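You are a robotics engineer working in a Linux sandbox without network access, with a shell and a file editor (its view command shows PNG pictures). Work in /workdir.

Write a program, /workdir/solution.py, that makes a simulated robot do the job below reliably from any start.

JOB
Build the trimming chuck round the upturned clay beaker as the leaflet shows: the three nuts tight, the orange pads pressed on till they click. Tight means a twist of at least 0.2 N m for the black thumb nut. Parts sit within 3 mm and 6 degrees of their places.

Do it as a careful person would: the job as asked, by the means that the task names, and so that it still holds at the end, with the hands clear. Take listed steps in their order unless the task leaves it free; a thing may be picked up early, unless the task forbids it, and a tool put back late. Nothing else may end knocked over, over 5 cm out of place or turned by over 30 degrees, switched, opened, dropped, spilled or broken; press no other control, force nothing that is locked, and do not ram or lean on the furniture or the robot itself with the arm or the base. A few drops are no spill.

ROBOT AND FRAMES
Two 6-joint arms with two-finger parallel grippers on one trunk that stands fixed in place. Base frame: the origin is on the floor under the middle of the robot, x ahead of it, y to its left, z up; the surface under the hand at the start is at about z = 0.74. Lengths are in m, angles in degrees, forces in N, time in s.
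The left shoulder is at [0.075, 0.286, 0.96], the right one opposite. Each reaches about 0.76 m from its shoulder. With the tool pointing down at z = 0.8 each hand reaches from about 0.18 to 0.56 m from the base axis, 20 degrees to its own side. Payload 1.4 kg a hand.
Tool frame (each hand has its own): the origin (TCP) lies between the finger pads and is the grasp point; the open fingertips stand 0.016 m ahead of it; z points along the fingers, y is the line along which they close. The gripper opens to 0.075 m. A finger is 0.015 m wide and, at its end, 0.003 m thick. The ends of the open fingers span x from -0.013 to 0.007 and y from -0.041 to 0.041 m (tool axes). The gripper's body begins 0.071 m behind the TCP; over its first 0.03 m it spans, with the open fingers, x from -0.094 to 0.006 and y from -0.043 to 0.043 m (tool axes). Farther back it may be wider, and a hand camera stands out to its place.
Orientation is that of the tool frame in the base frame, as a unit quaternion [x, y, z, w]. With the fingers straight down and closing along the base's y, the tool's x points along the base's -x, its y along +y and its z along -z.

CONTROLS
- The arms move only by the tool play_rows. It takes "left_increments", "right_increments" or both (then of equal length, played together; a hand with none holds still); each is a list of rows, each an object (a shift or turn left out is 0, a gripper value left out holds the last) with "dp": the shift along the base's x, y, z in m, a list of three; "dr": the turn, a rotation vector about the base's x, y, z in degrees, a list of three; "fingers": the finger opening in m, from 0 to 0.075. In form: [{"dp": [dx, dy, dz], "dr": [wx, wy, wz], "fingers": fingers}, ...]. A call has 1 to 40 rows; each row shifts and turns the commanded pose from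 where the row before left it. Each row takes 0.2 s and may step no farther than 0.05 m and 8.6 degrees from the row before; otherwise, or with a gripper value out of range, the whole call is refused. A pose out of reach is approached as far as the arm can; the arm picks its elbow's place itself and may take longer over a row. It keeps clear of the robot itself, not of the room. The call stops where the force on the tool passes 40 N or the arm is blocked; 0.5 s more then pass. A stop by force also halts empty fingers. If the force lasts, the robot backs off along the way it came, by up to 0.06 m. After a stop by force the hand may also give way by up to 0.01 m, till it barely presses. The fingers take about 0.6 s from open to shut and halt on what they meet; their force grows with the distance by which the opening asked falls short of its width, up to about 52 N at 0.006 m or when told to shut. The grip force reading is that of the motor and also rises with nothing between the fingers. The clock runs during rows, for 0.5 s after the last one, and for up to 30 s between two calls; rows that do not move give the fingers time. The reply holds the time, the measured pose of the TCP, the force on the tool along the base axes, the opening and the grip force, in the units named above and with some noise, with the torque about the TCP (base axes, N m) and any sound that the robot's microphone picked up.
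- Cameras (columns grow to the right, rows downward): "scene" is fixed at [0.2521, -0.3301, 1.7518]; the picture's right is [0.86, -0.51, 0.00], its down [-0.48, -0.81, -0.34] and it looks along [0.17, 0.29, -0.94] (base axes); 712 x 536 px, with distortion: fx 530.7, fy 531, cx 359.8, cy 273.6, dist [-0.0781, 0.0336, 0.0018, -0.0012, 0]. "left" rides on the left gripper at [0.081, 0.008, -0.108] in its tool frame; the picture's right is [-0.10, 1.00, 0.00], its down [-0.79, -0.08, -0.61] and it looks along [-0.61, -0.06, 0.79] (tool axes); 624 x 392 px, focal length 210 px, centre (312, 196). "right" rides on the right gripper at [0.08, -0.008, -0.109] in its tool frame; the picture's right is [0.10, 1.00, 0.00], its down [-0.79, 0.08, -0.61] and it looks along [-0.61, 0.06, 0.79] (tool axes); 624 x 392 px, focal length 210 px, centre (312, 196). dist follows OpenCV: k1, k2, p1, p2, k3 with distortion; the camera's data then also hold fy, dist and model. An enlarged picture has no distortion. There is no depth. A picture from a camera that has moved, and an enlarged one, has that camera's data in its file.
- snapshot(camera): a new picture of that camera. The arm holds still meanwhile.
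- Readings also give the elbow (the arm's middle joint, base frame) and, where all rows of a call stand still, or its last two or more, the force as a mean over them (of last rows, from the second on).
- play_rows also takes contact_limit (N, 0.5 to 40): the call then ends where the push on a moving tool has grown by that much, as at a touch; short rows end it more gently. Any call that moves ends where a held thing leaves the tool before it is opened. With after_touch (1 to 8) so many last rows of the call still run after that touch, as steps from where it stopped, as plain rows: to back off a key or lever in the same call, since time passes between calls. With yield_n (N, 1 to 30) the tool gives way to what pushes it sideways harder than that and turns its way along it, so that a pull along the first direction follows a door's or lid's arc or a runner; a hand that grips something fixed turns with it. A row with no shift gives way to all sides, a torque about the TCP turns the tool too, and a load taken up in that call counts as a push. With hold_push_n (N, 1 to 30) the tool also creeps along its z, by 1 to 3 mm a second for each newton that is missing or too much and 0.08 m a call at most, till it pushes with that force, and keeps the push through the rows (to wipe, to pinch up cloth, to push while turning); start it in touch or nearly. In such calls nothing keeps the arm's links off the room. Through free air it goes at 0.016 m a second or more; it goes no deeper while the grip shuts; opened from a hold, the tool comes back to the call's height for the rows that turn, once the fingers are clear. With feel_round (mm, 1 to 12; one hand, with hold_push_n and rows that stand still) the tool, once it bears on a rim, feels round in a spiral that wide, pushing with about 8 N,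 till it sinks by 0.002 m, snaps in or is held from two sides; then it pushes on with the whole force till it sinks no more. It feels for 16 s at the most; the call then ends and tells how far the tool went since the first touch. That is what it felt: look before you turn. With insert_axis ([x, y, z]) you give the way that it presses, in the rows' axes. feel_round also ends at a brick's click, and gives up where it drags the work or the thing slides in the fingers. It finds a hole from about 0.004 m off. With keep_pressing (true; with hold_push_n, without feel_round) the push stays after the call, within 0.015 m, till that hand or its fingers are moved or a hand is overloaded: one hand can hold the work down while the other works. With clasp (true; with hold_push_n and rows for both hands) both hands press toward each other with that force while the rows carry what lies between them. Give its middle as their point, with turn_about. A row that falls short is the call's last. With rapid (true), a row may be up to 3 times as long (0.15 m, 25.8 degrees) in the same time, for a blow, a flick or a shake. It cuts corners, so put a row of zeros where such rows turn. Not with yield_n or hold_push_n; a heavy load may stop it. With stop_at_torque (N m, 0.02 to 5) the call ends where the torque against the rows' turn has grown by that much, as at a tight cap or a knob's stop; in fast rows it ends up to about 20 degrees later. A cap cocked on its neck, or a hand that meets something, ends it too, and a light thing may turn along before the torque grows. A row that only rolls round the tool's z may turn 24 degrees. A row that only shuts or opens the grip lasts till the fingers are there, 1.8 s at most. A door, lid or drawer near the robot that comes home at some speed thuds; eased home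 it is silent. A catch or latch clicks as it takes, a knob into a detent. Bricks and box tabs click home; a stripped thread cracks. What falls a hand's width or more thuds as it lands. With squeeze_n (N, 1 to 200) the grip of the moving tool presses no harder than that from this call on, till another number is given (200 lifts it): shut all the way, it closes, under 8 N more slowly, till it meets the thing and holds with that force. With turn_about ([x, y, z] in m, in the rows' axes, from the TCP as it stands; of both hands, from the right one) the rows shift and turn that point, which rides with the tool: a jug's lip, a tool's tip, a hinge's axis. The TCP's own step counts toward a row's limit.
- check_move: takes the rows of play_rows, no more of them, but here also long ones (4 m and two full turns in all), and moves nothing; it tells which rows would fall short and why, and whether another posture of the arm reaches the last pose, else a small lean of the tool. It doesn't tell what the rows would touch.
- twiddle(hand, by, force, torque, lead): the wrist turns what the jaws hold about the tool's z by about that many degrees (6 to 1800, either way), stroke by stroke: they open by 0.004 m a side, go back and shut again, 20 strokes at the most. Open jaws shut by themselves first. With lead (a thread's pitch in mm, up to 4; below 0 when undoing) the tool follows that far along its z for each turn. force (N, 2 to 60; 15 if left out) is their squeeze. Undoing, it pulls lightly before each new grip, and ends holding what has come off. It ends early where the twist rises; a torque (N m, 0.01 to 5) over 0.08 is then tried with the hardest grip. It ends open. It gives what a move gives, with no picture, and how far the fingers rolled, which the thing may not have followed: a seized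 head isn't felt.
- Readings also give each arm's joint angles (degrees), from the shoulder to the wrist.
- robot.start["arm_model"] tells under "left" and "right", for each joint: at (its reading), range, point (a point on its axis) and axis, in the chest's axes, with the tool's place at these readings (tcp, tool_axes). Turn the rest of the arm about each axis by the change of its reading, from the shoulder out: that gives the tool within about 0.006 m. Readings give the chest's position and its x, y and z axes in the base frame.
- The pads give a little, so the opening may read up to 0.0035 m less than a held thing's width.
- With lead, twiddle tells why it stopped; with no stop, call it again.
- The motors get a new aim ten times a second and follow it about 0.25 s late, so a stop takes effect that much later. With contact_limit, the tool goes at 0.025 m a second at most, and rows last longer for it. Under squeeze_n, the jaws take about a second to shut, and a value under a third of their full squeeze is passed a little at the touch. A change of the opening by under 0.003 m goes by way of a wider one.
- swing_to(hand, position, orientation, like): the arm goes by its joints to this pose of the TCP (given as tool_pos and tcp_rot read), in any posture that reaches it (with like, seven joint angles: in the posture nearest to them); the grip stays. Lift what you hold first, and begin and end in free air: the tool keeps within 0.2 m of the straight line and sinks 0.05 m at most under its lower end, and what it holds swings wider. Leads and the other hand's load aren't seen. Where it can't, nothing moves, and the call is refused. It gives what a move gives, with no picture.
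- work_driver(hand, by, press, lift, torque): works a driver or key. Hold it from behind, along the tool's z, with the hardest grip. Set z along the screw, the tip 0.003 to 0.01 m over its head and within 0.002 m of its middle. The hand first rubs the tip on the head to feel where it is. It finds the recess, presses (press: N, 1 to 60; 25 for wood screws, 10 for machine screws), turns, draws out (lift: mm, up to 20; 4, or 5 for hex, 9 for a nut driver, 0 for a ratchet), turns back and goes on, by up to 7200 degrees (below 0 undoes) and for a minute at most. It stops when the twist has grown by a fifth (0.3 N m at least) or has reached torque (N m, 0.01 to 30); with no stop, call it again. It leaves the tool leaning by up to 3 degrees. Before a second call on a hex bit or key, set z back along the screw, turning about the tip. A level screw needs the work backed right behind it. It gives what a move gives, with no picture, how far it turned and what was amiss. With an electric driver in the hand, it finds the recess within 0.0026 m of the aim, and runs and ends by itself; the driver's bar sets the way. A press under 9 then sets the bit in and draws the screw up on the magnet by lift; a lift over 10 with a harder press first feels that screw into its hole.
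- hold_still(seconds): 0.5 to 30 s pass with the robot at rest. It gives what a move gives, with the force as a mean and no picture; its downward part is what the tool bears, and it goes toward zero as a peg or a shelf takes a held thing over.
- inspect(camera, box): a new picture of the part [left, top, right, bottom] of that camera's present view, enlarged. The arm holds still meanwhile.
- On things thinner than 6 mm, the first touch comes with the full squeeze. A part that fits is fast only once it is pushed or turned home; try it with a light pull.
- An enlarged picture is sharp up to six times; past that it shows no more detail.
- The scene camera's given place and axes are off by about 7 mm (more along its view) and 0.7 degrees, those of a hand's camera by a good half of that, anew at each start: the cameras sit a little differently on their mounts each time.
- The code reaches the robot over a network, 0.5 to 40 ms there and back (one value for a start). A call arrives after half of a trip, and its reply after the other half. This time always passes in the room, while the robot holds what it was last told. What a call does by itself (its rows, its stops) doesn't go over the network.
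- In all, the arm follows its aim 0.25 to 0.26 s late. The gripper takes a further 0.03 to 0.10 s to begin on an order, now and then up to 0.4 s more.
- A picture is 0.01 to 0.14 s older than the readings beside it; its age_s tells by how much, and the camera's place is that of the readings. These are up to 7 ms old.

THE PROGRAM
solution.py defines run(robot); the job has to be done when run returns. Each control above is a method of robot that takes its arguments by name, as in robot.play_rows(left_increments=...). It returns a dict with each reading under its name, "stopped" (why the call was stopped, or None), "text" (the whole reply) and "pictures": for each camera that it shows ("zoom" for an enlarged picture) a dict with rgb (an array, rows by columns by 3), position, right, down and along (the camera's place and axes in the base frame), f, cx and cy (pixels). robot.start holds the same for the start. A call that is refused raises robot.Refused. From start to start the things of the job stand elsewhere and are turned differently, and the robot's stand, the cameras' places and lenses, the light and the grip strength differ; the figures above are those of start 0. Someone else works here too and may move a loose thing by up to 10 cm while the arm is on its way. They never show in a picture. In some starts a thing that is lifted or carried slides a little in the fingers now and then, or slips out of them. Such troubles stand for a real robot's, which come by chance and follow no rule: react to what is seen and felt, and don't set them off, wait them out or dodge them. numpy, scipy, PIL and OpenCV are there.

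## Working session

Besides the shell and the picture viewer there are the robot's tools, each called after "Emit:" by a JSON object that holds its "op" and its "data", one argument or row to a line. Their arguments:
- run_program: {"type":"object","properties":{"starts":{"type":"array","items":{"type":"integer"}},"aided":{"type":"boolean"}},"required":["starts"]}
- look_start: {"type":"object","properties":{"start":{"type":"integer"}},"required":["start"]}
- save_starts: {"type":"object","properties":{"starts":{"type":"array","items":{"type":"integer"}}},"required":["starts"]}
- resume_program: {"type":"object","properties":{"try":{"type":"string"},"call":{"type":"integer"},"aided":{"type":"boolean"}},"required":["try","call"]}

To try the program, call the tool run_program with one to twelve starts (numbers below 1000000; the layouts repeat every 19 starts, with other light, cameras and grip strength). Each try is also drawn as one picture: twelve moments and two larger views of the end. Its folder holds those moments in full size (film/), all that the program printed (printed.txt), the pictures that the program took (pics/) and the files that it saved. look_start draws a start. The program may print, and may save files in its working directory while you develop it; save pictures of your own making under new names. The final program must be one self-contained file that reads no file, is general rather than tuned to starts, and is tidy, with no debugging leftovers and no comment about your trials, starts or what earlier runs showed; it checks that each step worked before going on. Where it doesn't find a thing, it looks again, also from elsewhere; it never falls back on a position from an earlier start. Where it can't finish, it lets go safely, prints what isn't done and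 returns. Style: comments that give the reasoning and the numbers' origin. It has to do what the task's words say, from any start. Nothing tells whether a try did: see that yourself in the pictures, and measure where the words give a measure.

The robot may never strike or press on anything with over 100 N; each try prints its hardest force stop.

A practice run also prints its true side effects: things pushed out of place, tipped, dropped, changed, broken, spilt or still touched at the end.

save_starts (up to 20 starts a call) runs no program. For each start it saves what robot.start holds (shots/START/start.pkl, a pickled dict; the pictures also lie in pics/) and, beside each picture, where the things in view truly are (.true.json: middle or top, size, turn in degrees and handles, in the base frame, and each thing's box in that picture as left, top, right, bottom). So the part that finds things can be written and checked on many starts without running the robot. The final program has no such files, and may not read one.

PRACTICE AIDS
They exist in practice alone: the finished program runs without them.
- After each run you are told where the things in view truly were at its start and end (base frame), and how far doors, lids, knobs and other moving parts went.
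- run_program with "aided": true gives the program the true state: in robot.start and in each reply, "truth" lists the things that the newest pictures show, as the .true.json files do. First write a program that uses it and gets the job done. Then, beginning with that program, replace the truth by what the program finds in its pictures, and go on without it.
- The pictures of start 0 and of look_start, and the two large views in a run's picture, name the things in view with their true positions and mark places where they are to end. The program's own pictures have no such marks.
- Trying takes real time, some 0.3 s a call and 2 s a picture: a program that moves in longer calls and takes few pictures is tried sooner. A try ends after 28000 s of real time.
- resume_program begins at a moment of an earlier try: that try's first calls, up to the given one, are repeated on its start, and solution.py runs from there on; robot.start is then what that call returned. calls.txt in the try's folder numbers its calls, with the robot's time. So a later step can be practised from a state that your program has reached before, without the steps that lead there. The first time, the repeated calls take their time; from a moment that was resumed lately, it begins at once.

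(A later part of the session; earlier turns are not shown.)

```bash
cd /workdir; cat src/70_moves.py | sed -n 1,330p
```

```text
# ---------------------------------------------------------------- handling

REGRIP = 1.5    # what setting a part down on the way counts as, against awkwardness
SHALLOW = 0.15  # and what each millimetre of a shallower grip does

RAKE_GAP = 6 * MM   # room between a rake and the part as it comes down

# One carry: the azimuths at which the part is taken and placed, and the pose it goes to.
Move = collections.namedtuple("Move", "cost thing arm pitch taken placed depth goal")


class Hands:
    """Both arms and the cameras at work on the things of one table."""

    def __init__(self, robot):
        self.robot = robot
        self.arms = [Arm(robot, "left"), Arm(robot, "right")]
        self.things = []
        self.eyes = Eyes(robot, self.arms, self.things)
        self.ground = np.full(Relief.CELLS, TABLE + TALLEST, np.float32)
        self.plate = self.bench = None
        self.ghosts = []    # parts as they will stand in the finished chuck
        self.dropped = []   # parts as they were when they slipped out
        self.last_move = None
        self.failed = []    # the moves that went wrong in the present step

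    def other(self, arm):
        return self.arms[1 - self.arms.index(arm)]

    def loose(self, kind):
        return [thing for thing in self.things if thing.kind == kind and not thing.fitted]

    def relief(self, *without, extra=()):
        absent = [*without, *(arm.held for arm in self.arms)]
        return Relief(self.ground, [*extra, *(thing for thing in self.things if thing not in absent)])

    def look(self, wanted, centre, radius, *arms):
        """Fit things to close-ups by these arms' cameras (None: the scene's).

        Tells whether the first thing was found and none of the others is plainly missing.
        """
        shares = self.eyes.study([self.eyes.shoot(arm, centre, radius) for arm in arms], wanted)
        return shares[wanted[0]] is not None and all(s is None or s >= FOUND for s in shares.values())

    def find_again(self, thing, margin, *arms):
        """Look at one part, held or not, where it is believed to be."""
        holder = next((arm for arm in self.arms if arm.held is thing), None)
        middle = carry(holder.pose @ holder.grip if holder else thing.pose, thing.shape.middle)
        if not self.look([thing], middle, thing.shape.reach + margin, *arms):
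            raise self.astray(thing, "is not where it should be")

    def astray(self, thing, how):
        """The trouble of a part that is not to be had; what looked like it is trusted less from now on."""
        self.eyes.mirages.append(Thing(thing.kind, thing.pose))
        return Trouble(f"the {thing.kind} {how}")

    # ------------------------------------------------------------ getting about

    def aloft(self, arm, bearing=None, pitch=10 * DEG):
        """A pose high and near the arm's base; without a bearing, well to its own side."""
        if bearing is None:
            bearing = 85 * DEG if arm.side == "left" else -85 * DEG
        place = arm.linkage.base + [0.26 * np.cos(bearing), 0.26 * np.sin(bearing), 1.0]
        return frame(place, tool_axes(bearing, pitch))

    def make_room(self, arm, way):
        """Send the other arm aside if it stands in this one's way."""
        other = self.other(arm)
        if berth(arm, way, other).min() < min(0.035, berth(arm, [arm.pose], other)[0] - MM):
            self.travel(other, self.aloft(other, 40 * DEG if other.side == "left" else -40 * DEG))

    def travel(self, arm, goal, opening=None):
        """Go to a pose by a clear way."""
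        relief = self.relief()
        width = arm.opening if opening is None else max(opening, arm.opening)
        way = route(arm, arm.pose, goal, relief, width)
        if way is None:
            middle = self.aloft(arm, arm.bearing(arm.pose[:3, 3])[0])
            legs = [route(arm, *ends, relief, width) for ends in ((arm.pose, middle), (middle, goal))]
            if None in legs:
                raise Trouble(f"the {arm.side} arm finds no clear way")
            way = legs[0] + legs[1]
        self.make_room(arm, way)
        arm.follow(way, opening)

    def take_post(self, worker, centre, lowest):
        """Bring the idle hand's camera to where it sees the work across the worker's own view.

        Returns the idle arm, or None (the scene camera) if it has no such place.
        """
        arm = self.other(worker)
        own_view = unit((centre - self.eyes.camera(worker)[:3, 3]) * [1, 1, 0])
        poses = [arm.pose]
        for way, rise, distance, aside in itertools.product(
                np.arange(0, 360, 12) * DEG, np.array([22, 35, 50]) * DEG, (0.23, 0.3, 0.4, 0.5),
                np.array([-30, 0, 30]) * DEG):
            eye = centre + distance * rot(UP * way) @ [-np.cos(rise), 0, np.sin(rise)]
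            # 22 degrees off the tool's axis the view passes well beyond the fingertips.
            axes = tool_axes(way + aside, 68 * DEG - rise)
            poses.append(frame(eye - axes @ arm.mount[:3, 3], axes))
        relief, poses = self.relief(), np.array(poses)
        for allowed in (lambda: arm.linkage.room(poses) > 25 * MM,
                        lambda: berth(arm, poses, worker, [lowest]) > 0.05,
                        lambda: relief.clearance(outline(arm, poses, WIDE_OPEN) - 0.02 * UP) > 0.02):
            poses = poses[allowed()]
            if not len(poses):
                return None
        cameras = poses @ arm.mount
        sight = centre - cameras[:, :3, 3]
        moves = norm(poses[:, :3, 3] - arm.pose[:3, 3])
        costs = (1.5 * (unit(sight * [1, 1, 0]) @ own_view) ** 2 + norm(sight) / 0.3
                 + 0.4 * (moves > MM) + 0.3 * moves + 6 * (1 - (unit(sight) * cameras[:, :3, 2]).sum(1)))
        blockers = [(worker.solids(), worker.pose, 3 * MM)]
        blockers += [(t.shape.solids, t.pose, -0.3 * MM) for t in self.things
                     if t is not worker.held and norm(t.place - centre) < 0.25]
        points = centre + corners((-0.012, 0, 0.012), (-0.012, 0, 0.012), (0, 0.006))

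        def cost_with_view(i):
            own = [(arm.solids(WIDE_OPEN)[:9], poses[i], 3 * MM)]
            return costs[i] + 4 * hidden(points, cameras[i, :3, 3], blockers + own).mean()

        for i in sorted(np.argsort(costs)[:60], key=cost_with_view)[:6]:
            if moves[i] < MM:
                return arm
            way = route(arm, arm.pose, poses[i], relief, WIDE_OPEN)
            if way and berth(arm, way, worker).min() > min(0.02, berth(arm, [arm.pose], worker)[0] - MM):
                arm.follow(way, WIDE_OPEN)
                return arm
        return None

    # ------------------------------------------------------------ taking stock

    def face(self, arm, aside):
        """Hold a hand aloft, looking that far to its own side of the plate (None: out of the way)."""
        if aside is None:
            return self.travel(arm, self.aloft(arm), WIDE_OPEN)
        ahead = np.clip(arm.bearing(self.plate.place)[0], -1, 1) if self.plate else 0.0
        bearing = ahead + (aside if arm.side == "left" else -aside)
        self.travel(arm, self.aloft(arm, bearing, 30 * DEG), WIDE_OPEN)

    def face_both(self, aside):
        for arm in self.arms:
            self.face(arm, aside)

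    def anchor(self):
        """Find the plate; as first seen it fixes the frame that cameras and arms are fitted into."""
        for aside, least in ((None, 0.55), (0.0, 0.55), (40 * DEG, FOUND), (None, FOUND)):
            self.face_both(aside)
            Overview(self.eyes).find("plate", least, [])
            if self.things:
                self.plate = self.things[0]
                self.plate.spread, self.plate.fitted = None, True
                self.look([self.plate], self.plate.place, 0.13, None)
                return
        raise Trouble("the plate is nowhere to be seen")

    def missing(self):
        """The kinds of which not all are accounted for."""
        return [kind for kind in KIT if sum(thing.kind == kind for thing in self.things) < KIT[kind]]

    def survey(self):
        """Find every loose part afresh, and how high other things may stand.

        The scene camera looks with the arms aside and with them ahead, as each hides some of
        the table. The hands' cameras add views from the side. Doubtful fits are taken last.
        """
        def overview(arm=None):
            view = Overview(self.eyes, arm)
            if disturbed:   # what has been moved, or has rolled, is still near the rest
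                view.reachable &= self.on_table(view.places, 0.2)
            elif arm is None:
                self.eyes.laid_out.append(view.picture.tone)
            return view

        def map_clutter(view):
            hulls.append(view.clutter())
            self.ground = np.maximum(np.min(hulls, 0), Relief.bare(self.arms))

        def take_in(arm, least):
            view = overview(arm)
            for kind in self.missing():
                view.find(kind, least, hints[kind])
            map_clutter(view)

        self.face_both(None)
        hulls, disturbed = [], self.bench is not None
        hints = {kind: [thing.pose for thing in self.loose(kind) if not thing.fallen] for kind in KIT}
        for thing, ghost in itertools.product(self.dropped, self.ghosts):
            if ghost.kind == thing.kind and apart(ghost.pose, thing.pose) < 0.03:
                hints[thing.kind].append(ghost.pose)    # it may have dropped into its seat
        self.things[:] = [thing for thing in self.things if thing.fitted]
        take_in(None, SURE)
        self.face_both(0.0)
        take_in(None, SURE)
        registered = [arm for arm in self.arms if self.register(arm)]
        for arm in registered:
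            take_in(arm, SURE)
            self.face(arm, 40 * DEG)
            take_in(arm, SURE)
        for least in (0.55, FOUND):
            for aside in (None, 0.0):
                if disturbed and self.missing():
                    self.face_both(aside)
                    view = overview()
                    self.hunt(view, least + 0.1)
                    map_clutter(view)
            for aside, arm in itertools.product((20 * DEG, -20 * DEG, None), self.arms):
                if self.missing():
                    self.face(arm, aside)
                    take_in(arm if arm in registered and aside else None, least)
        if not disturbed:   # between the parts as they were laid out there is surely table
            self.bench = ConvexHull([thing.place[:2] for thing in self.things], qhull_options="QJ")

    def hunt(self, view, least):
        """Seek what is missing, however it may lie, wherever the scene camera shows something new.

        From above alone, lying and leaning look much alike, so a hand's camera has the last word.
        """
        def quality(thing, learn=False):
            weight = self.eyes.trust(thing) * (1 if thing.spread is STANDING else 0.88)
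            self.things.append(thing)
            share = self.eyes.study(pictures, [thing], learn)[thing] or 0
            self.things.pop()
            return share * weight

        leads = [(*lead, kind) for kind in self.missing() if kind in GRIPS for lead in view.leads(kind)]
        for promise, picture, poses, kind in sorted(leads, key=by_score, reverse=True)[:5]:
            centre = carry(poses[0], SHAPES[kind].middle)
            taken = any(norm(thing.middle - centre) < 12 * MM for thing in self.things)
            if promise < GONE or taken or kind not in self.missing():
                continue
            near, far = sorted(self.arms, key=lambda arm: arm.bearing(centre)[1])
            arm = self.take_post(far, centre, far.pose) or self.take_post(near, centre, near.pose)
            pictures = [picture, self.eyes.shoot(arm, centre, SHAPES[kind].reach + 25 * MM)]
            thing = max((Thing(kind, pose, spread) for pose in poses for spread in (STANDING, TUMBLED)),
                        key=quality)
            loose = thing.spread is TUMBLED  # DEV
            if quality(thing, learn=True) > least:
                self.things.append(thing)
                view.strike(thing)
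            print("  hunted", kind, thing in self.things, "loose" * loose, np.round(thing.middle, 3), round(tilt(thing.pose) / DEG), round(np.arctan2(thing.pose[1, 2], thing.pose[0, 2]) / DEG), round(self.eyes.last[1][thing] or 0, 2))  # DEV

    def check_table(self):
        """Notice if a loose part has been moved, before an arm can run into it."""
        for thing in self.things:
            if not thing.fitted and thing.kind != "rod" and self.eyes.in_view(thing.middle, thing.shape.reach):
                picture = self.eyes.shoot(None, thing.middle, thing.shape.reach + 10 * MM)
                share = self.eyes.study([picture], [thing], learn=False)[thing]
                if share is not None and share < GONE and thing.watched:
                    raise Trouble(f"the {thing.kind} has been moved")
                thing.watched |= (share or 0) > SURE

    def register(self, arm):
        """Tie an arm to the plate; its camera is first tied to its fingers."""
        for rise in (0, 20 * MM, 40 * MM):
            if rise:
                arm.glide(raised(arm.pose, 20 * MM))
            arm.calibrated = arm.calibrated or self.eyes.calibrate(arm)
            if arm.calibrated and self.look([self.plate], self.plate.place, 0.14, arm, None):
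                return True
        return False

    # ------------------------------------------------------------ picking up and setting down

    def dislike(self, pitch, azimuth):
        """By arm: the extra cost of grips like those that went wrong, so that the next try differs."""
        extra = np.zeros((len(self.arms), *np.broadcast(pitch, azimuth).shape))
        for move in self.failed:
            for used in {move.taken, move.placed} - {None}:
                unlike = np.hypot((pitch - move.pitch) / (15 * DEG), wrap(azimuth - used) / (35 * DEG))
                extra[self.arms.index(move.arm)] += 0.5 * np.exp(-unlike ** 2)
        return extra

    def costs(self, kind, place, relief, **options):
        """The awkwardness of holding a part at a place, by arm, pitch and azimuth."""
        costs = [grip_costs(arm, kind, place, relief, **options) for arm in self.arms]
        return costs + self.dislike(PITCHES[:, None], AZIMUTHS)

    def tool_costs(self, kind, tools, relief, spare=7 * MM, **options):
        """The same by arm for any tool poses."""
        openings = open_for(kind, spare), open_for(kind, 0)
        return np.array([awkwardness(arm, tools, relief, openings, **options) for arm in self.arms])

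    def costs_at(self, kind, goal, relief, onward=(), **options):
        """The same for letting go of it at a goal, and at that goal's shifts onward."""
        lean = goal[:3, :3] @ rot(-UP * heading(goal))
        return np.max([self.costs(kind, goal[:3, 3] + shift, relief, spare=RELEASE, lean=lean, **options)
                       for shift in (0, *onward)], 0)

    def spare_spots(self, thing, relief, count=8):
        """Empty places on the table, the handiest for the two arms first."""
        height = relief.layers[0].reshape(relief.CELLS)
        room = ndimage.distance_transform_edt(height < TABLE + MM)[::5, ::5] * relief.CELL
        places = relief.places()[::5, ::5]
        radius = thing.shape.reach if thing.fallen else np.abs(np.array(thing.shape.bounds)[:, :2]).max()
        distances = np.array([arm.bearing(places)[1] for arm in self.arms])
        costs = (np.abs(distances - 0.38).max(0) + 0.3 * norm(places - self.plate.place[:2])
                 - np.minimum(room, radius + 0.05))
        costs[(room < radius + 0.022) | (distances.min(0) > 0.55) | ~self.on_table(places)] = np.inf
        spots = []
        while len(spots) < count and np.isfinite(costs.min()):
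            spots.append(np.r_[places.reshape(-1, 2)[costs.argmin()], TABLE])
            costs[norm(places - spots[-1][:2]) < 0.05] = np.inf
        return spots

    def stands(self, thing, relief):
        """Where a part can be stood aside: a rod in an empty hole of the rack, others on the table."""
        if thing.kind != "rod":
            return self.spare_spots(thing, relief)
        holes = [rack.pose @ hole for rack in self.loose("rack") for hole in RACK_HOLES]
        rods = [rod for rod in self.loose("rod") if rod is not thing]
        return [hole[:3, 3] for hole in holes if all(apart(hole, rod.pose) > 0.02 for rod in rods)]

    def on_table(self, places, margin=0.04):
        sides = self.bench.equations
        return (places[..., :2] @ sides[:, :2].T + sides[:, 2]).max(-1) < margin

    def plan(self, thing, goal, rise, onward=()):
        """The next move toward a goal that is entered from that far above.

        Where no one grip suits both ends, the part goes by way of a spare spot, where
        it can change hands and pitch and be turned.
        """
        kind, relief = thing.kind, self.relief(thing)
        if thing.fallen:
            ends = [thing.pose]
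            if kind == "pin":   # it is the same either way up
                ends.append(thing.pose @ frame(UP * thing.shape.height, rot([np.pi, 0, 0])))
```

```bash
cd /workdir; cat src/70_moves.py | sed -n 330,620p
```

```text
                ends.append(thing.pose @ frame(UP * thing.shape.height, rot([np.pi, 0, 0])))
            move, thing.pose = min(((self.plan_fallen(thing, pose, goal, rise, relief), pose) for pose in ends),
                                   key=lambda plan: plan[0].cost)
            return move
        turn = round(wrap(heading(goal) - heading(thing.pose)) / TURN_STEP) % len(AZIMUTHS)
        moves = []
        for depth in [PLAIN, *SHALLOW_GRIPS.get(kind, ())]:
            here = self.costs(kind, thing.place, relief, depth=depth)
            there = self.costs_at(kind, goal, relief, onward, rise=rise, depth=depth) + SHALLOW * sum(depth)
            direct = Carry(kind, here, there)
            moves.append(Move(direct.costs[turn], thing, *direct.choice(turn, self.arms), depth, goal))
            regrip = REGRIP * (4 if kind == "rod" else 1)     # a rod has to be threaded into the rack
            if moves[-1].cost <= here.min() + there.min() + regrip:
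                continue
            for place in self.stands(thing, relief):
                spot = self.costs(kind, place, relief, slack=3 * MM, depth=depth)
                first, rest = Carry(kind, here, spot), Carry(kind, spot, there).costs
                rest = np.minimum(rest, chained(Carry(kind, spot, spot).costs, rest)[0] + REGRIP)
                total, share = (table[turn] for table in chained(first.costs, rest))
                pose = upright(*place, heading(thing.pose) + AZIMUTHS[share])
                moves.append(Move(total + regrip, thing, *first.choice(share, self.arms), depth, pose))
        return min(moves, key=by_score)

    def plan_fallen(self, thing, pose, goal, rise, relief):
        """The same for a part that lies at pose.

        Taken with the fingers leaning toward its foot, it can be tipped upright without the hand
        getting level. Where no such grip is to be had, it is first laid down anew in the open.
        """
        kind, hinge, lying = thing.kind, unit(np.cross(UP, pose[:3, 2])), TOPPLED[thing.kind][0]
        grips, held = fallen_grips(kind, pose)
        pitches, azimuths, depths = zip(*grips)
        here = self.tool_costs(kind, pose @ held, relief, 6 * MM)
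        here += self.dislike(np.array(pitches), np.array(azimuths))
        spins = np.array([upright(0, 0, 0, azimuth) for azimuth in AZIMUTHS[::2]])
        targets = [] if kind in SLANTS else [(goal, 0)]
        targets += [(frame(place), SLANTS.get(kind, 0)) for place in self.stands(thing, relief)[:4]]
        targets += [(frame(place), lying) for place in self.spare_spots(thing, relief, 4)]
        moves, onward = [Move(np.inf, thing, *[None] * 6)], np.full_like(here, np.inf)
        for target, slant in targets:
            poses = target @ spins @ resting(kind, rot(hinge * (slant * DEG - tilt(pose))) @ pose[:3, :3])
            tools = poses @ held[:, None]
            if target is goal:
                there = self.tool_costs(kind, tools, relief, RELEASE, rise=rise)
                there[:, [depth != PLAIN for depth in depths]] = np.inf
            else:
                there = self.tool_costs(kind, tools, relief, rise=35 * MM, slack=2 * MM) + REGRIP
            if slant == lying:
                there += (there + onward[..., None]).min((0, 1))
            else:
                onward = np.minimum(onward, there.min(2))
            total = here[..., None] + there
            arm, grip, spin = np.unravel_index(total.argmin(), total.shape)
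            moves.append(Move(total.min(), thing, self.arms[arm], pitches[grip], azimuths[grip],
                              None if slant else azimuth_of(tools[grip, spin]), depths[grip],
                              goal if target is goal else poses[spin]))
        return min(moves, key=by_score)

    def straddle(self, arm, thing, azimuth, pitch, depth=PLAIN, spare=7 * MM):
        """Bring the open fingers down on both sides of a part, looking at each stage."""
        def grip(height=0.0):
            return raised(hold(thing.kind, thing.pose, azimuth, pitch, depth), height)

        hold = fallen_grip if thing.fallen else grip_pose
        clear = thing.overlap(grip())
        self.travel(arm, pulled_in(arm, [grip(clear + 25 * MM)])[0], open_for(thing.kind, spare))
        self.make_room(arm, [grip()])
        self.find_again(thing, 25 * MM, arm)
        arm.glide(grip(clear + 4 * MM))
        self.find_again(thing, 5 * MM, arm)
        arm.glide(grip())
        self.find_again(thing, 5 * MM, arm)
        if norm(gap(grip(), arm.pose)[:3]) > 1.2 * MM:
            arm.glide(grip())

    def grasp(self, move):
        arm, thing = move.arm, move.thing
        print("plan", thing.kind, round(move.cost, 2), arm.side, round(move.pitch / DEG), round(wrap(move.taken) / DEG), move.placed and round(wrap(move.placed) / DEG), "lying" * int(thing.fallen), move.depth, thing.place, move.goal[:3, 3])  # DEV
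        width, tips, squeeze = GRIPS[thing.kind]
        self.last_move = move
        self.straddle(arm, thing, move.taken, move.pitch, move.depth)
        arm.set_fingers(0.0, squeeze_n=squeeze)
        if abs(arm.opening - width * MM) > 4.5 * MM:
            raise self.astray(thing, "was not between the fingers")
        arm.heard_click = thing.watched = False
        arm.held, arm.grip, arm.grip_spread = thing, inverse(arm.pose) @ thing.pose, FRESH_GRIP
        arm.grip[1, 3] -= carry(arm.grip, UP * (tips + move.depth[0] + 4) * MM)[1]     # the jaws centre it

    def pick(self, move):
        arm, thing = move.arm, move.thing
        self.grasp(move)
        # What has rolled under the rim of the plate has to be drawn out before it is lifted.
        points = carry(thing.pose, thing.shape.points) - self.plate.place
        inmost = points[norm(points[:, :2]).argmin()]
        under = PLATE_RADIUS + 3 * MM - norm(inmost[:2])
        if thing.fallen and under > 0 and inmost[2] < -15 * MM:
            arm.glide(shifted(arm.pose, unit(inmost * [1, 1, 0]) * under + 2 * MM * UP))
        arm.glide(pulled_in(arm, [raised(arm.pose, 25 * MM)], 4 * MM)[0])
        self.check_hold(arm)

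    def check_hold(self, arm, *watchers):
        """See how the part sits in the fingers now, as it may have slid."""
        thing = arm.held
        if arm.opening < (GRIPS[thing.kind][0] - 5) * MM:
            raise Trouble(f"the {thing.kind} has slipped out")
        arm.grip_spread = FRESH_GRIP
        self.find_again(thing, 12 * MM, arm, *watchers)

    def holding(self, arm, pose, azimuth, height=0.0):
        """The tool pose that puts the held part over pose; a round one may face any way."""
        if arm.held.kind != "slider" and azimuth is not None:
            pose = pose @ upright(0, 0, 0, azimuth - azimuth_of(pose @ inverse(arm.grip)))
        return raised(pose @ inverse(arm.grip), height)

    def lower(self, arm, pose, azimuth, end, leg=6 * MM, give=3 * MM):
        """Bring the held part down to a height over pose, or until it bears.

        The arm is a spring of some 2 N/mm, so how far it stays behind its command tells the
        push better than the force reading does. The joints' friction alone can hold it back by
        3 mm, but then it keeps moving. Returns the height that the part got to.
        """
        def reached():
            return (arm.pose @ arm.grip)[2, 3] - pose[2, 3]

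        height = reached() - max(arm.lag[2], 0)
        while height > end + 1e-6:
            heights, before = np.linspace(height, max(height - leg, end), 4)[1:], reached()
            height = heights[-1]
            if not arm.reach_for([self.holding(arm, pose, azimuth, h) for h in heights]):
                raise Trouble(f"the {arm.side} arm was stopped with the {arm.held.kind}")
            if arm.lag[2] > give + 3 * MM * (before - reached() > 0.4 * leg):
                break
        return reached()

    def let_go(self, arm):
        """Take the push off, open the fingers a little and draw them up clear of the part."""
        thing = arm.held
        arm.play([nudged(arm.reading, np.r_[0, 0, -MM, 0, 0, 0])] * 2)
        thing.pose, thing.spread = arm.pose @ arm.grip, doubt(2, 2)
        arm.held = None
        under_collar = thing.kind == "rod" and carry(inverse(arm.grip), PAD_MIDDLE)[2] < ROD_COLLAR
        arm.set_fingers(open_for(thing.kind, RELEASE + 3.5 * MM * under_collar), squeeze_n=200)
        self.rise_from(arm, thing)

    def rise_from(self, arm, thing):
        arm.glide(pulled_in(arm, [raised(arm.pose, thing.overlap(arm.pose) + 12 * MM)], 3 * MM)[0])

    def set_down(self, arm, pose, azimuth):
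        """Put the held part on the table."""
        thing = arm.held
        self.travel(arm, self.holding(arm, pose, azimuth, 30 * MM))
        self.check_hold(arm)
        arm.glide(self.holding(arm, pose, azimuth, 6 * MM))
        self.lower(arm, pose, azimuth, -12 * MM, leg=3 * MM, give=2.5 * MM)
        self.let_go(arm)
        pose = nudged(pose, gap(thing.pose, pose) * [1, 1, 0, 0, 0, 1])
        if tilt(pose) < 45 * DEG:   # from a slant it has dropped onto its foot
            pose = upright(*pose[:2, 3], TABLE, heading(pose))
        thing.pose, thing.spread = pose, STANDING
        self.find_again(thing, 10 * MM, arm)

    def fetch(self, things, goal, rise, onward=()):
        """Get one of the parts in hand, held so that it can go to the goal; the last move."""
        for _ in range(5):
            move = min((self.plan(thing, goal, rise, onward) for thing in things), key=by_score)
            things = [move.thing]
            if np.isfinite(move.cost):
                self.pick(move)
                if move.goal is goal:
                    return move
                self.set_down(move.arm, move.goal, move.placed)
            elif self.takeable(move.thing):
                break
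            else:
                self.free_up(move.thing)
        raise self.astray(things[0], "cannot be brought to its place")

    def put_aside(self, arm):
        """Stand the held part wherever that is easiest."""
        thing, relief = arm.held, self.relief()
        options = [upright(*place, azimuth) for place in self.stands(thing, relief) for azimuth in AZIMUTHS]
        tools = np.array(options).reshape(-1, 4, 4) @ inverse(arm.grip)
        costs = awkwardness(arm, tools, relief, [open_for(thing.kind)], slack=3 * MM)
        if not np.isfinite(costs).any():
            raise Trouble(f"there is no place to put the {thing.kind}")
        self.set_down(arm, options[costs.argmin()], azimuth_of(tools[costs.argmin()]))

    # ------------------------------------------------------------ parts that no hand can take

    def takeable(self, thing, *without, extra=()):
        relief = self.relief(thing, *without, extra=extra)
        if thing.fallen:
            tools = thing.pose @ fallen_grips(thing.kind, thing.pose)[1]
            return np.isfinite(self.tool_costs(thing.kind, tools, relief, 6 * MM)).any()
        return np.isfinite(self.costs(thing.kind, thing.place, relief, slack=MM)).any()

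    def carry_off(self, thing):
        """Carry a part to a spare spot that the finished chuck leaves open; whether that can be done."""
        here = self.costs(thing.kind, thing.place, self.relief(thing))
        later, moves = self.relief(thing, extra=self.ghosts), []
        for place in self.spare_spots(thing, later) if np.isfinite(here.min()) else ():
            way = Carry(thing.kind, here, self.costs(thing.kind, place, later, slack=3 * MM))
            turn = way.costs.argmin()
            pose = upright(*place, heading(thing.pose) + AZIMUTHS[turn])
            moves.append(Move(way.costs[turn], thing, *way.choice(turn, self.arms), PLAIN, pose))
        move = min(moves, key=by_score, default=None)
        if move is None or not np.isfinite(move.cost):
            return False
        self.pick(move)
        self.set_down(move.arm, move.goal, move.placed)
        return True

    def free_up(self, thing, later=()):
        """See to it that a part can be taken, even once the later things stand in the chuck."""
        for _ in range(4):
            if self.takeable(thing, extra=later):
                return
            neighbours = [other for other in self.things if other.kind not in ("rack", "rod")
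                          and not other.fitted and not other.fallen and 0 < apart(other.pose, thing.pose) < 0.2]
            moved = not thing.fallen and (self.carry_off(thing) or self.rake(thing, later))
            if not (moved or any(self.takeable(thing, other) and self.carry_off(other) for other in neighbours)):
                break
        raise self.astray(thing, "is where no hand can take it")

    def rake_ways(self, thing, later):
        """Clear ways to push a part, as (awkwardness of taking it afterwards, angle, shifts)."""
        relief, ahead = self.relief(thing), self.relief(thing, extra=later)
        body = carry(thing.pose, part_skin(thing.kind, 5 * MM)) + MM * UP
        for angle, length in itertools.product(AZIMUTHS[::2], (0.03, 0.055, 0.08)):
            shifts = np.outer(np.linspace(-RAKE_GAP, length, 8), rot(UP * angle)[:, 0])
            end = thing.place + shifts[-1]
            if self.on_table(end) and relief.clearance(body + shifts[1:, None]).min() > 7 * MM:
                # Where one push is not enough, it should at least bring the part nearer.
                then = min(self.costs(thing.kind, end, ahead, slack=4 * MM).min(),
                           100 * min(arm.bearing(end)[1] for arm in self.arms))
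                yield then + 40 * length, angle, shifts

    def rake(self, thing, later):
        """Draw a part toward where it can be taken; whether there is a way to.

        A slider held on its side is a hook that reaches 5 cm beyond the fingers, and the hand
        is then rolled so that its camera no longer keeps it from leaning.
        """
        rakes = [other for other in self.loose("slider") if other is not thing and self.takeable(other)]
        relief, best = self.relief(thing), (np.inf,)
        for then, angle, shifts in sorted(self.rake_ways(thing, later), key=by_score) if rakes else ():
            for slope in np.arange(15, 166, 15) * DEG if then + 6 < best[0] else ():
                pose = rake_pose(thing, angle, slope)
                if relief.clearance(carry(pose, part_skin("slider", 5 * MM)) + shifts[:, None]).min() > 5 * MM:
                    hold = self.costs_at("slider", shifted(pose, shifts[0]), relief, [shifts[-1] - shifts[0]],
                                         rise=40 * MM, slack=4 * MM)
                    cost = then + hold[:, PITCHES < 46 * DEG].min()     # as it can be taken off the table
                    if cost < best[0]:
                        best = cost, angle, slope, shifts
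        if best[0] == np.inf:
            return False
        cost, angle, slope, shifts = best
        print("push", thing.kind, thing.place, round(cost, 1), round(angle / DEG), round(slope / DEG), shifts[-1] / MM)  # DEV
        start = shifted(rake_pose(thing, angle, slope), shifts[0])
        arm = self.fetch(rakes, start, 40 * MM, [shifts[-1] - shifts[0]]).arm

        def beside(shift, height=0.0):
            pose = self.holding(arm, shifted(rake_pose(thing, angle, slope), shift), None, height)
            return pulled_in(arm, [pose], 2 * MM)[0]

        self.travel(arm, beside(shifts[0], 40 * MM))
        self.check_hold(arm)
        for height in (15 * MM, 0.0):
            self.find_again(thing, 40 * MM, arm)
            arm.glide(beside(shifts[0], height))
        self.find_again(thing, 40 * MM, arm)
        arm.glide(beside(shifts[-1]), 4 * MM)
        print("   pushed", np.round(arm.lag[:3] / MM, 1), arm.force)  # DEV
        for height in (0.0, 40 * MM):
            arm.glide(beside(shifts[-1] + shifts[0], height))
        thing.pose, thing.spread = shifted(thing.pose, shifts[-1]), doubt((8, 8, 0.2), (0.1, 0.1, 15))
        thing.watched = False
        self.find_again(thing, 35 * MM, arm)
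        self.put_aside(arm)
        return True
```

```bash
cd /workdir; cat src/80_job.py
```

```text
# ---------------------------------------------------------------- the chuck

# The leaflet's steps 2 to 9, in its order. For each kind of part: what guides it, the middle of
# the mouth (stud's tip, hole, ...) on that guide, the heights over the plate's face of that mouth
# and of the part's underside when it is home, and how far from the plate's middle it then stands.
SOCKET_CIRCLE = STUD_CIRCLE - SLIDER_SPAN
STEPS = {
    "slider": ("plate", (STUD_CIRCLE, 0, STUD_HEIGHT), STUD_HEIGHT, 0.0, SOCKET_CIRCLE),
    "nut": ("plate", (STUD_CIRCLE, 0, STUD_HEIGHT), STUD_HEIGHT, SLIDER_BAR, STUD_CIRCLE),
    "pin": ("plate", (0, 0, 0), 0.0, -PIN_HOLE, 0.0),
    "cone": ("pin", (0, 0, 46 * MM), 46 * MM - PIN_HOLE, 0.0, 0.0),
    "beaker": ("plate", (0, 0, 0), 46 * MM - PIN_HOLE, 0.0, 0.0),
    "rod": ("slider", (0, 0, SOCKET_MOUTH), SOCKET_MOUTH, SOCKET_FLOOR, SOCKET_CIRCLE),
    "pad": ("rod", (0, 0, 72 * MM), SOCKET_FLOOR + 72 * MM, SOCKET_FLOOR + ROD_COLLAR, SOCKET_CIRCLE),
    "spinner": ("beaker", (0, 0, 105 * MM), 105 * MM, 105 * MM, 0.0),
}
PLAY = doubt(0.7, 1)        # how much a fitted part can shift and rock in its seat
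THREAD_PITCH = 1 * MM
TIGHT = 0.45                # N m; twice what is asked leaves room for error in the reading
TRIES = 6                   # at any one step, before giving up


class Seat:
    """One place in the chuck and the part that sits there."""

    def __init__(self, kind, slot, plate, below):
        self.kind, self.slot, self.plate, self.below = kind, slot, plate, below
        self.thing, self.done, self.clicked = None, False, False
        self.point, mouth, self.level, radius = STEPS[kind][1:]
        self.depth = mouth - self.level
        self.ghost = Thing(kind, plate.pose @ SLOTS[slot] @ frame((radius, 0, self.level)))
        # A nut only drops as far as the start of its thread, some 7 mm short of home.
        self.home = 9 * MM if kind == "nut" else 2.3 * MM

    def __str__(self):
        return self.kind + (f" {self.slot + 1}" if KIT[self.kind] > 1 else "")

    @property
    def guide(self):
        return self.below.thing if self.below else self.plate

    @property
    def mouth(self):
        """The frame of the mouth, upright, where the guide was last seen."""
        pose = self.guide.pose if self.below else self.plate.pose @ SLOTS[self.slot]
        x, y, _ = carry(pose, self.point)
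        if self.kind == "spinner":  # midway, it is true both to the beaker and to the plate
            x, y = (np.array([x, y]) + self.plate.place[:2]) / 2
        return upright(x, y, PLATE_FACE + self.level + self.depth, heading(pose))

    @property
    def goal(self):
        return self.mouth @ frame((-SLIDER_SPAN if self.kind == "slider" else 0, 0, -self.depth))

    def offset(self, pose):
        """How far a part at that pose is to the side of the mouth's axis, and above home."""
        hole = pose @ frame((SLIDER_SPAN if self.kind == "slider" else 0, 0, 0))
        return apart(hole, self.mouth), pose[2, 3] - self.goal[2, 3]

    def on_rails(self, height):
        return self.kind == "slider" and height < 2 * RAIL_HEIGHT

    def holds(self, pose, doubtful=0.0):
        """Whether a part at that pose, give or take what is doubtful of it, is home.

        The limits leave some margin on the 3 mm and 6 degrees that are allowed. A pad that has
        clicked can only be where its rod is, and would take the rod along if it were lifted.
        """
        aside, above = np.array(self.offset(pose)) - max(doubtful, 6 * MM * self.clicked)
        true = tilt(pose) < (10 if doubtful or self.clicked else 4.5) * DEG
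        return true and aside < (1.6 if self.kind == "spinner" else 2.8) * MM and above < self.home


class RackHole(Seat):
    """A hole in the rack, as the seat for a rod that has to be put back."""

    kind, guide, depth, home, clicked = "rod", None, RACK_DEPTH, 8 * MM, False

    def __init__(self, rack, hole):
        self.guide, self.hole = rack, hole

    def __str__(self):
        return "rod for the rack"

    @property
    def mouth(self):
        return upright(*(self.guide.pose @ self.hole)[:2, 3], TABLE + self.hole[2, 3] + RACK_DEPTH)


class Job(Hands):
    """Builds the chuck seat by seat, and takes stock afresh whenever something goes wrong."""

    def __init__(self, robot):
        super().__init__(robot)
        self.seats = []
        # A fit that breaks down numerically is a mishap like any other.
        self.mishaps = Trouble, robot.Refused, ValueError, cv2.error

    def lay_out(self):
        self.anchor()
        for kind, (guide, *_) in STEPS.items():
            below = [seat for seat in self.seats if seat.kind == guide] or [None]
            self.seats += [Seat(kind, slot, self.plate, below[slot % len(below)]) for slot in range(KIT[kind])]
        self.survey()
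        self.ghosts = [seat.ghost for seat in self.seats]

    def look_ahead(self):
        """Fetch now, while the plate is still low, what the growing chuck would put out of reach."""
        order = list(STEPS)
        for kind in order:
            later = [ghost for ghost in self.ghosts if order.index(ghost.kind) <= order.index(kind)]
            gone = [thing for earlier in order[:order.index(kind)] for thing in self.loose(earlier)]
            for thing in self.loose(kind):
                on_table = thing.place[2] < TABLE + 2 * MM and not thing.fallen
                if on_table and not self.takeable(thing, *gone, extra=later):
                    self.free_up(thing, later)

    def next_seat(self):
        """The open seat of the earliest step; the farthest first, lest near parts bar the way."""
        waiting = [seat for seat in self.seats if not seat.done]
        return max((seat for seat in waiting if seat.kind == waiting[0].kind), default=None,
                   key=lambda seat: min(arm.bearing(seat.mouth[:3, 3])[1] for arm in self.arms))

    def fill(self, seat):
        """Put a part into a seat, unless one is there already."""
        things = self.loose(seat.kind)
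        if not things:
            raise Trouble(f"no loose {seat.kind} is to be seen")
        thing = next((thing for thing in things if seat.holds(thing.pose)), None)
        if thing is None:
            # What has fallen goes first, before it can roll on or get in the way.
            strays = [thing for thing in things if thing.fallen or thing.place[2] > TABLE + 10 * MM]
            move = self.fetch(strays or things, seat.goal, seat.depth + 15 * MM)
            thing = move.thing
            self.insert(move.arm, seat, move.placed)
        elif seat.kind == "pad" and not seat.clicked:
            move = self.plan(thing, seat.goal, 15 * MM)
            self.grasp(move)
            self.click(move.arm, seat, move.taken)
            self.let_go(move.arm)
        seat.thing, thing.fitted, thing.spread = thing, True, PLAY

    def insert(self, arm, seat, azimuth):
        """Put the held part into its seat, let go, and see that it sits there."""
        thing, guide, arm.heard_click = arm.held, seat.guide, False
        self.travel(arm, self.holding(arm, seat.goal, azimuth, seat.depth + 15 * MM))
        centre = seat.mouth[:3, 3]
        lowest = self.holding(arm, seat.goal, azimuth)
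        self.make_room(arm, [lowest])
        cameras = arm, self.take_post(arm, centre, lowest)
        self.look([self.plate if guide.fitted else guide], centre, 0.1, *cameras)
        self.check_hold(arm, cameras[1])

        def see():
            if guide.spread is not None:
                guide.spread = PLAY
            wanted = [thing] if guide.fitted else [thing, guide]
            if not self.look(wanted, centre, max(thing.shape.reach, 25 * MM), *cameras):
                self.check_hold(arm, cameras[1])
            print("   at", np.round(np.array(seat.offset(thing.pose)) / MM, 1), round(tilt(thing.pose) / DEG, 1), "lag", np.round(arm.lag[:3] / MM, 1))  # DEV
            return seat.offset(thing.pose)

        rim = seat.depth
        for stir in np.linspace(2.5, 5, 8) * MM:
            for _ in range(3):
                arm.glide(self.holding(arm, seat.goal, azimuth, rim + 3 * MM))
                if see()[0] < 1.0 * MM:
                    break
            self.work_in(arm, seat, azimuth, stir)
            arm.grip_spread = arm.grip_spread + doubt(1, 1)     # a push may shift it in the grip
            aside, above = see()
            if above < seat.home or (seat.kind == "pad" and arm.heard_click):
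                break
            rim = RAIL_HEIGHT if seat.on_rails(above) else seat.depth
        else:
            raise Trouble(f"the {seat} will not go in")
        # No snug fit centres the beaker and the spinner, so that is done by eye.
        for enough in np.array([0.7, 0.8, 1.0, 1.2, 1.4]) * MM if seat.kind in ("beaker", "spinner") else ():
            if aside > enough:
                arm.glide(self.holding(arm, seat.goal, azimuth, 2.5 * MM))
                self.lower(arm, seat.goal, azimuth, -0.5 * MM)
                aside, _ = see()
        if seat.kind == "pad":
            self.click(arm, seat, azimuth)
        self.let_go(arm)
        self.find_again(thing, 10 * MM, *cameras)
        print("   final", seat, np.round(np.array(seat.offset(thing.pose)) / MM, 1), round(tilt(thing.pose) / DEG, 1))  # DEV
        if not seat.holds(thing.pose):
            raise Trouble(f"the {seat} does not sit right")

    def set_down(self, arm, pose, azimuth):
        """A rod only stands in the rack, where it has to be worked in like any other seat."""
        thing = arm.held
        if thing.kind != "rod" or azimuth is None:
            return super().set_down(arm, pose, azimuth)
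        rack = self.loose("rack")[0]
        seat = RackHole(rack, min(RACK_HOLES, key=lambda hole: apart(rack.pose @ hole, pose)))
        self.insert(arm, seat, azimuth)
        thing.pose, thing.spread = seat.goal, STANDING

    def work_in(self, arm, seat, azimuth, stir):
        """Lower the part; where it catches on a rim, stir it under a light push and go on."""
        goal, caught = seat.goal, np.inf
        for _ in range(4):
            height = self.lower(arm, goal, azimuth, (-3.5 if seat.depth else -0.5) * MM, leg=3 * MM)
            print("   lowered", round(height / MM, 1), np.round(arm.lag[:3] / MM, 1))  # DEV
            if height < seat.home or height > caught - 1.5 * MM or not seat.depth:
                return
            caught, poses = height, []
            for share in np.r_[np.linspace(0.25, 1, 26), 0]:    # two and a half widening rounds
                way = share * stir * np.array([np.cos(21 * share), np.sin(21 * share), 0])
                if seat.on_rails(height):   # its stud holds one end, so it is swung about that
                    pivot = frame((SLIDER_SPAN, 0, 0))
                    poses.append(goal @ pivot @ upright(0, 0, 0, 1.6 * way[0] / SLIDER_SPAN) @ inverse(pivot))
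                else:
                    poses.append(shifted(goal, way))
            arm.reach_for([self.holding(arm, pose, azimuth, height - 3 * MM) for pose in poses])

    def click(self, arm, seat, azimuth):
        """Press a pad on until it has been heard to click; 14 mm of lag is about 20 N."""
        for give in np.array([5, 8, 11, 14]) * MM:
            self.lower(arm, seat.goal, azimuth, -20 * MM, leg=3 * MM, give=give)
            print("   press", np.round(arm.lag[:3] / MM, 1), arm.force, arm.heard_click)  # DEV
            seat.clicked = arm.heard_click
            if seat.clicked:
                return
        raise Trouble(f"the {seat} did not click")

    # ------------------------------------------------------------ nuts

    def strokes(self, nut):
        """The arm, pitch and run of azimuths (falling: clockwise) that turn a nut the most."""
        sunk = [nut.place[0], nut.place[1], PLATE_FACE + SLIDER_BAR]
        relief, best = self.relief(nut), (0, None)
        tables = [self.costs("nut", place, relief, spare=RELEASE, slack=4 * MM) for place in (nut.place, sunk)]
        for arm, table in zip(self.arms, np.maximum(*tables)):
            ahead = round(arm.bearing(nut.place)[0] / TURN_STEP)
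            turns = np.arange(ahead + 17, ahead - 18, -1)   # wider strokes would miss the axis
            for pitch, costs in zip(PITCHES, table):
                costs = costs[turns % len(AZIMUTHS)]
                runs, count = ndimage.label(np.isfinite(costs))
                for run in (runs == i + 1 for i in range(count)):
                    worth = (run.sum() - 1) / (4 + costs[run].mean())
                    if worth > best[0]:
                        best = worth, (arm, pitch, turns[run] * TURN_STEP)
        if best[1] is None:
            raise Trouble("no hand can turn the nut")
        return best[1]

    def tighten(self, seat):
        """Run a nut down its stud, turning the leaning hand about the stud's axis, and seat it."""
        nut = seat.thing
        arm, pitch, azimuths = self.strokes(nut)
        print("strokes", arm.side, round(pitch / DEG), np.round(azimuths[[0, -1]] / DEG))  # DEV
        self.last_move = Move(0, nut, arm, pitch, azimuths[0], azimuths[-1], PLAIN, seat.goal)
        span = azimuths[0] - azimuths[-1]
        azimuths = np.linspace(azimuths[0], azimuths[-1], int(span / (8 * DEG)) + 2)
        frictions = []      # the torque read at the end of free strokes is the joints' own

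        def grip(azimuth, height):
            return grip_pose("nut", raised(seat.goal, height), azimuth, pitch)

        def stroke(height):
            """Turn once through the azimuths; whether the nut came tight."""
            friction, twists = np.clip(np.median(frictions or [0]), 0, 0.3), []
            azimuth = azimuths[0]
            while azimuth > azimuths[-1]:
                if twists and twists[-1] > 0.15:    # it bears: go on in small steps
                    azimuth -= 5 * DEG
                    arm.reach_for([grip(azimuth, height)] * 2)
                elif arm.reach_for([grip(a, height - THREAD_PITCH * (azimuths[0] - a) / (2 * np.pi))
                                    for a in azimuths[azimuths < azimuth]], stop_at_torque=0.3):
                    frictions.append(arm.torque[2])
                    return False
                else:
                    azimuth += min(wrap(azimuth_of(arm.pose) - azimuth), 0) - 5 * DEG
                    arm.reach_for([grip(azimuth, height)] * 2)
                twists.append(arm.torque[2] - friction)
                print("      twist", round(azimuth / DEG), round(twists[-1], 2), np.round(arm.lag[5] / DEG, 1))  # DEV
                if twists[-1] >= TIGHT:
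                    break
            arm.play([arm.reading] * 2)
            # A weak grip slides round the nut before the full twist is reached.
            return twists[-1] >= TIGHT or sum(twist > 0.3 for twist in twists) >= 5

        self.straddle(arm, nut, azimuths[-1], pitch, spare=RELEASE)
        self.make_room(arm, [grip(azimuth, 0) for azimuth in azimuths])
        for count in range(int(12 * 2 * np.pi / span)):     # six or seven turns are due
            back = [azimuth for azimuth in azimuths[::-1] if wrap(azimuth - azimuth_of(arm.pose)) > 0]
            arm.follow([grip(azimuth, seat.offset(nut.pose)[1]) for azimuth in [*back, azimuths[0]]])
            nut.spread = doubt((0.4, 0.4, 1), 0.7)
            if count % 3 == 0:
                self.find_again(nut, 15 * MM, arm)
            arm.set_fingers(0.0)
            if abs(arm.opening - GRIPS["nut"][0] * MM) > 4.5 * MM:
                raise Trouble("the fingers missed the nut")
            # A push of 3 N starts the thread; after that the hand only follows its lead.
            height = seat.offset(nut.pose)[1]
            tight = stroke(height - 1.5 * MM * (height > 4.5 * MM))
            print("   stroke", count, round(height / MM, 1), tight, arm.torque, np.round(arm.lag / [MM, MM, MM, DEG, DEG, DEG], 1))  # DEV
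            arm.set_fingers(open_for("nut", RELEASE))
            if tight:
                break
            nut.pose = raised(nut.pose, -THREAD_PITCH * span / (2 * np.pi))
        else:
            raise Trouble(f"{seat} does not come tight")
        self.rise_from(arm, nut)
        self.find_again(nut, 15 * MM, arm)
        print("   tight at", np.round(np.array(seat.offset(nut.pose)) / MM, 1))  # DEV
        if seat.offset(nut.pose)[1] > 2.5 * MM:
            raise Trouble(f"{seat} binds before it is down")

    # ------------------------------------------------------------ the whole

    def still_holds(self, arm):
        """Feel whether the part is still between the fingers; if not, note where it fell."""
        thing = arm.held
        if thing:
            arm.set_fingers(0.0)
            if arm.opening < (GRIPS[thing.kind][0] - 5) * MM:
                self.things.remove(thing)
                self.dropped.append(thing)
                thing.pose, arm.held = arm.pose @ arm.grip, None
        return arm.held is not None

    def free_hands(self):
        """After a mishap: put down what is still held, open the fingers and lift them clear."""
        for arm in self.arms:
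            if not self.still_holds(arm):
                arm.set_fingers(min(arm.opening + 2 * RELEASE, WIDE_OPEN), squeeze_n=200)
            clear = pulled_in(arm, [raised(arm.pose, 35 * MM)], 4 * MM)[0]     # past the deepest seat
            if clear[2, 3] < 1.0:
                arm.reach_for(between(arm.pose, clear, 6 * MM))
            if arm.held:
                with contextlib.suppress(Trouble):
                    self.put_aside(arm)
            if self.still_holds(arm):   # there is no better place for it than straight down
                pose = arm.pose @ arm.grip
                with contextlib.suppress(Trouble):
                    self.lower(arm, pose, None, TABLE - pose[2, 3] - 5 * MM)
                self.dropped.append(arm.held)
                self.let_go(arm)

    def inspect(self):
        """With the hands clear, see that every part that shows is still in its place.

        From up here the cameras are good to some 3 mm only, so this is no measure of the fit
        (that was taken from close by) but tells if anything has been knocked since.
        """
        self.face_both(20 * DEG)
        for seat in self.seats:
            thing = seat.thing
            thing.spread = PLAY
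            pictures = [self.eyes.shoot(arm, thing.middle, thing.shape.reach + 30 * MM)
                        for arm in (*self.arms, None)]
            share = self.eyes.study(pictures, [thing])[thing]
            print("   inspect", seat, share, np.round(np.array(seat.offset(thing.pose)) / MM, 1), round(tilt(thing.pose) / DEG, 1))  # DEV
            if share is not None and (share < GONE or not seat.holds(thing.pose, 3 * MM)):
                if seat.kind == "spinner":  # nothing rests on it, so it can be put on again
                    seat.thing, seat.done, thing.fitted = None, False, False
                raise Trouble(f"the {seat} has not stayed in its place")

    def build(self):
        """Work through the leaflet; after any mishap, free the hands and take stock afresh."""
        failures, stale = collections.Counter(), False
        while True:
            step, self.last_move = "taking stock", None
            try:
                if stale:
                    self.free_hands()
                    self.survey()
                step = "clearing the way"
                if failures[step] < 3:      # it is only a precaution
                    self.look_ahead()
                while seat := self.next_seat():
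                    step = str(seat)
                    self.check_table()
                    if seat.thing is None:
                        self.fill(seat)
                    if seat.kind == "nut":
                        self.tighten(seat)
                    seat.done, self.last_move = True, None
                    self.failed.clear()
                step = "the last look"
                return self.inspect()
            except self.mishaps as trouble:
                print(f"!! {step}: {trouble}")  # DEV
                if not isinstance(trouble, Trouble): traceback.print_exc(file=sys.stdout)  # DEV
                failures[step] += 1
                if failures[step] == TRIES:
                    raise Trouble(f"{step}: {trouble}") from trouble
                if self.last_move:
                    self.failed.append(self.last_move)
                stale = True


def run(robot):
    job = Job(robot)
    try:
        job.lay_out()
        job.build()
    except job.mishaps as trouble:
        with contextlib.suppress(*job.mishaps):
            job.free_hands()
            job.face_both(None)
        undone = [str(seat) for seat in job.seats if not seat.done] or ["the check of the whole chuck"]
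        print(f"Gave up at {trouble}. Not done: {', '.join(undone) if job.seats else 'everything'}.")
    else:
        print("The chuck is built: the nuts are tight and the pads have clicked.")
```

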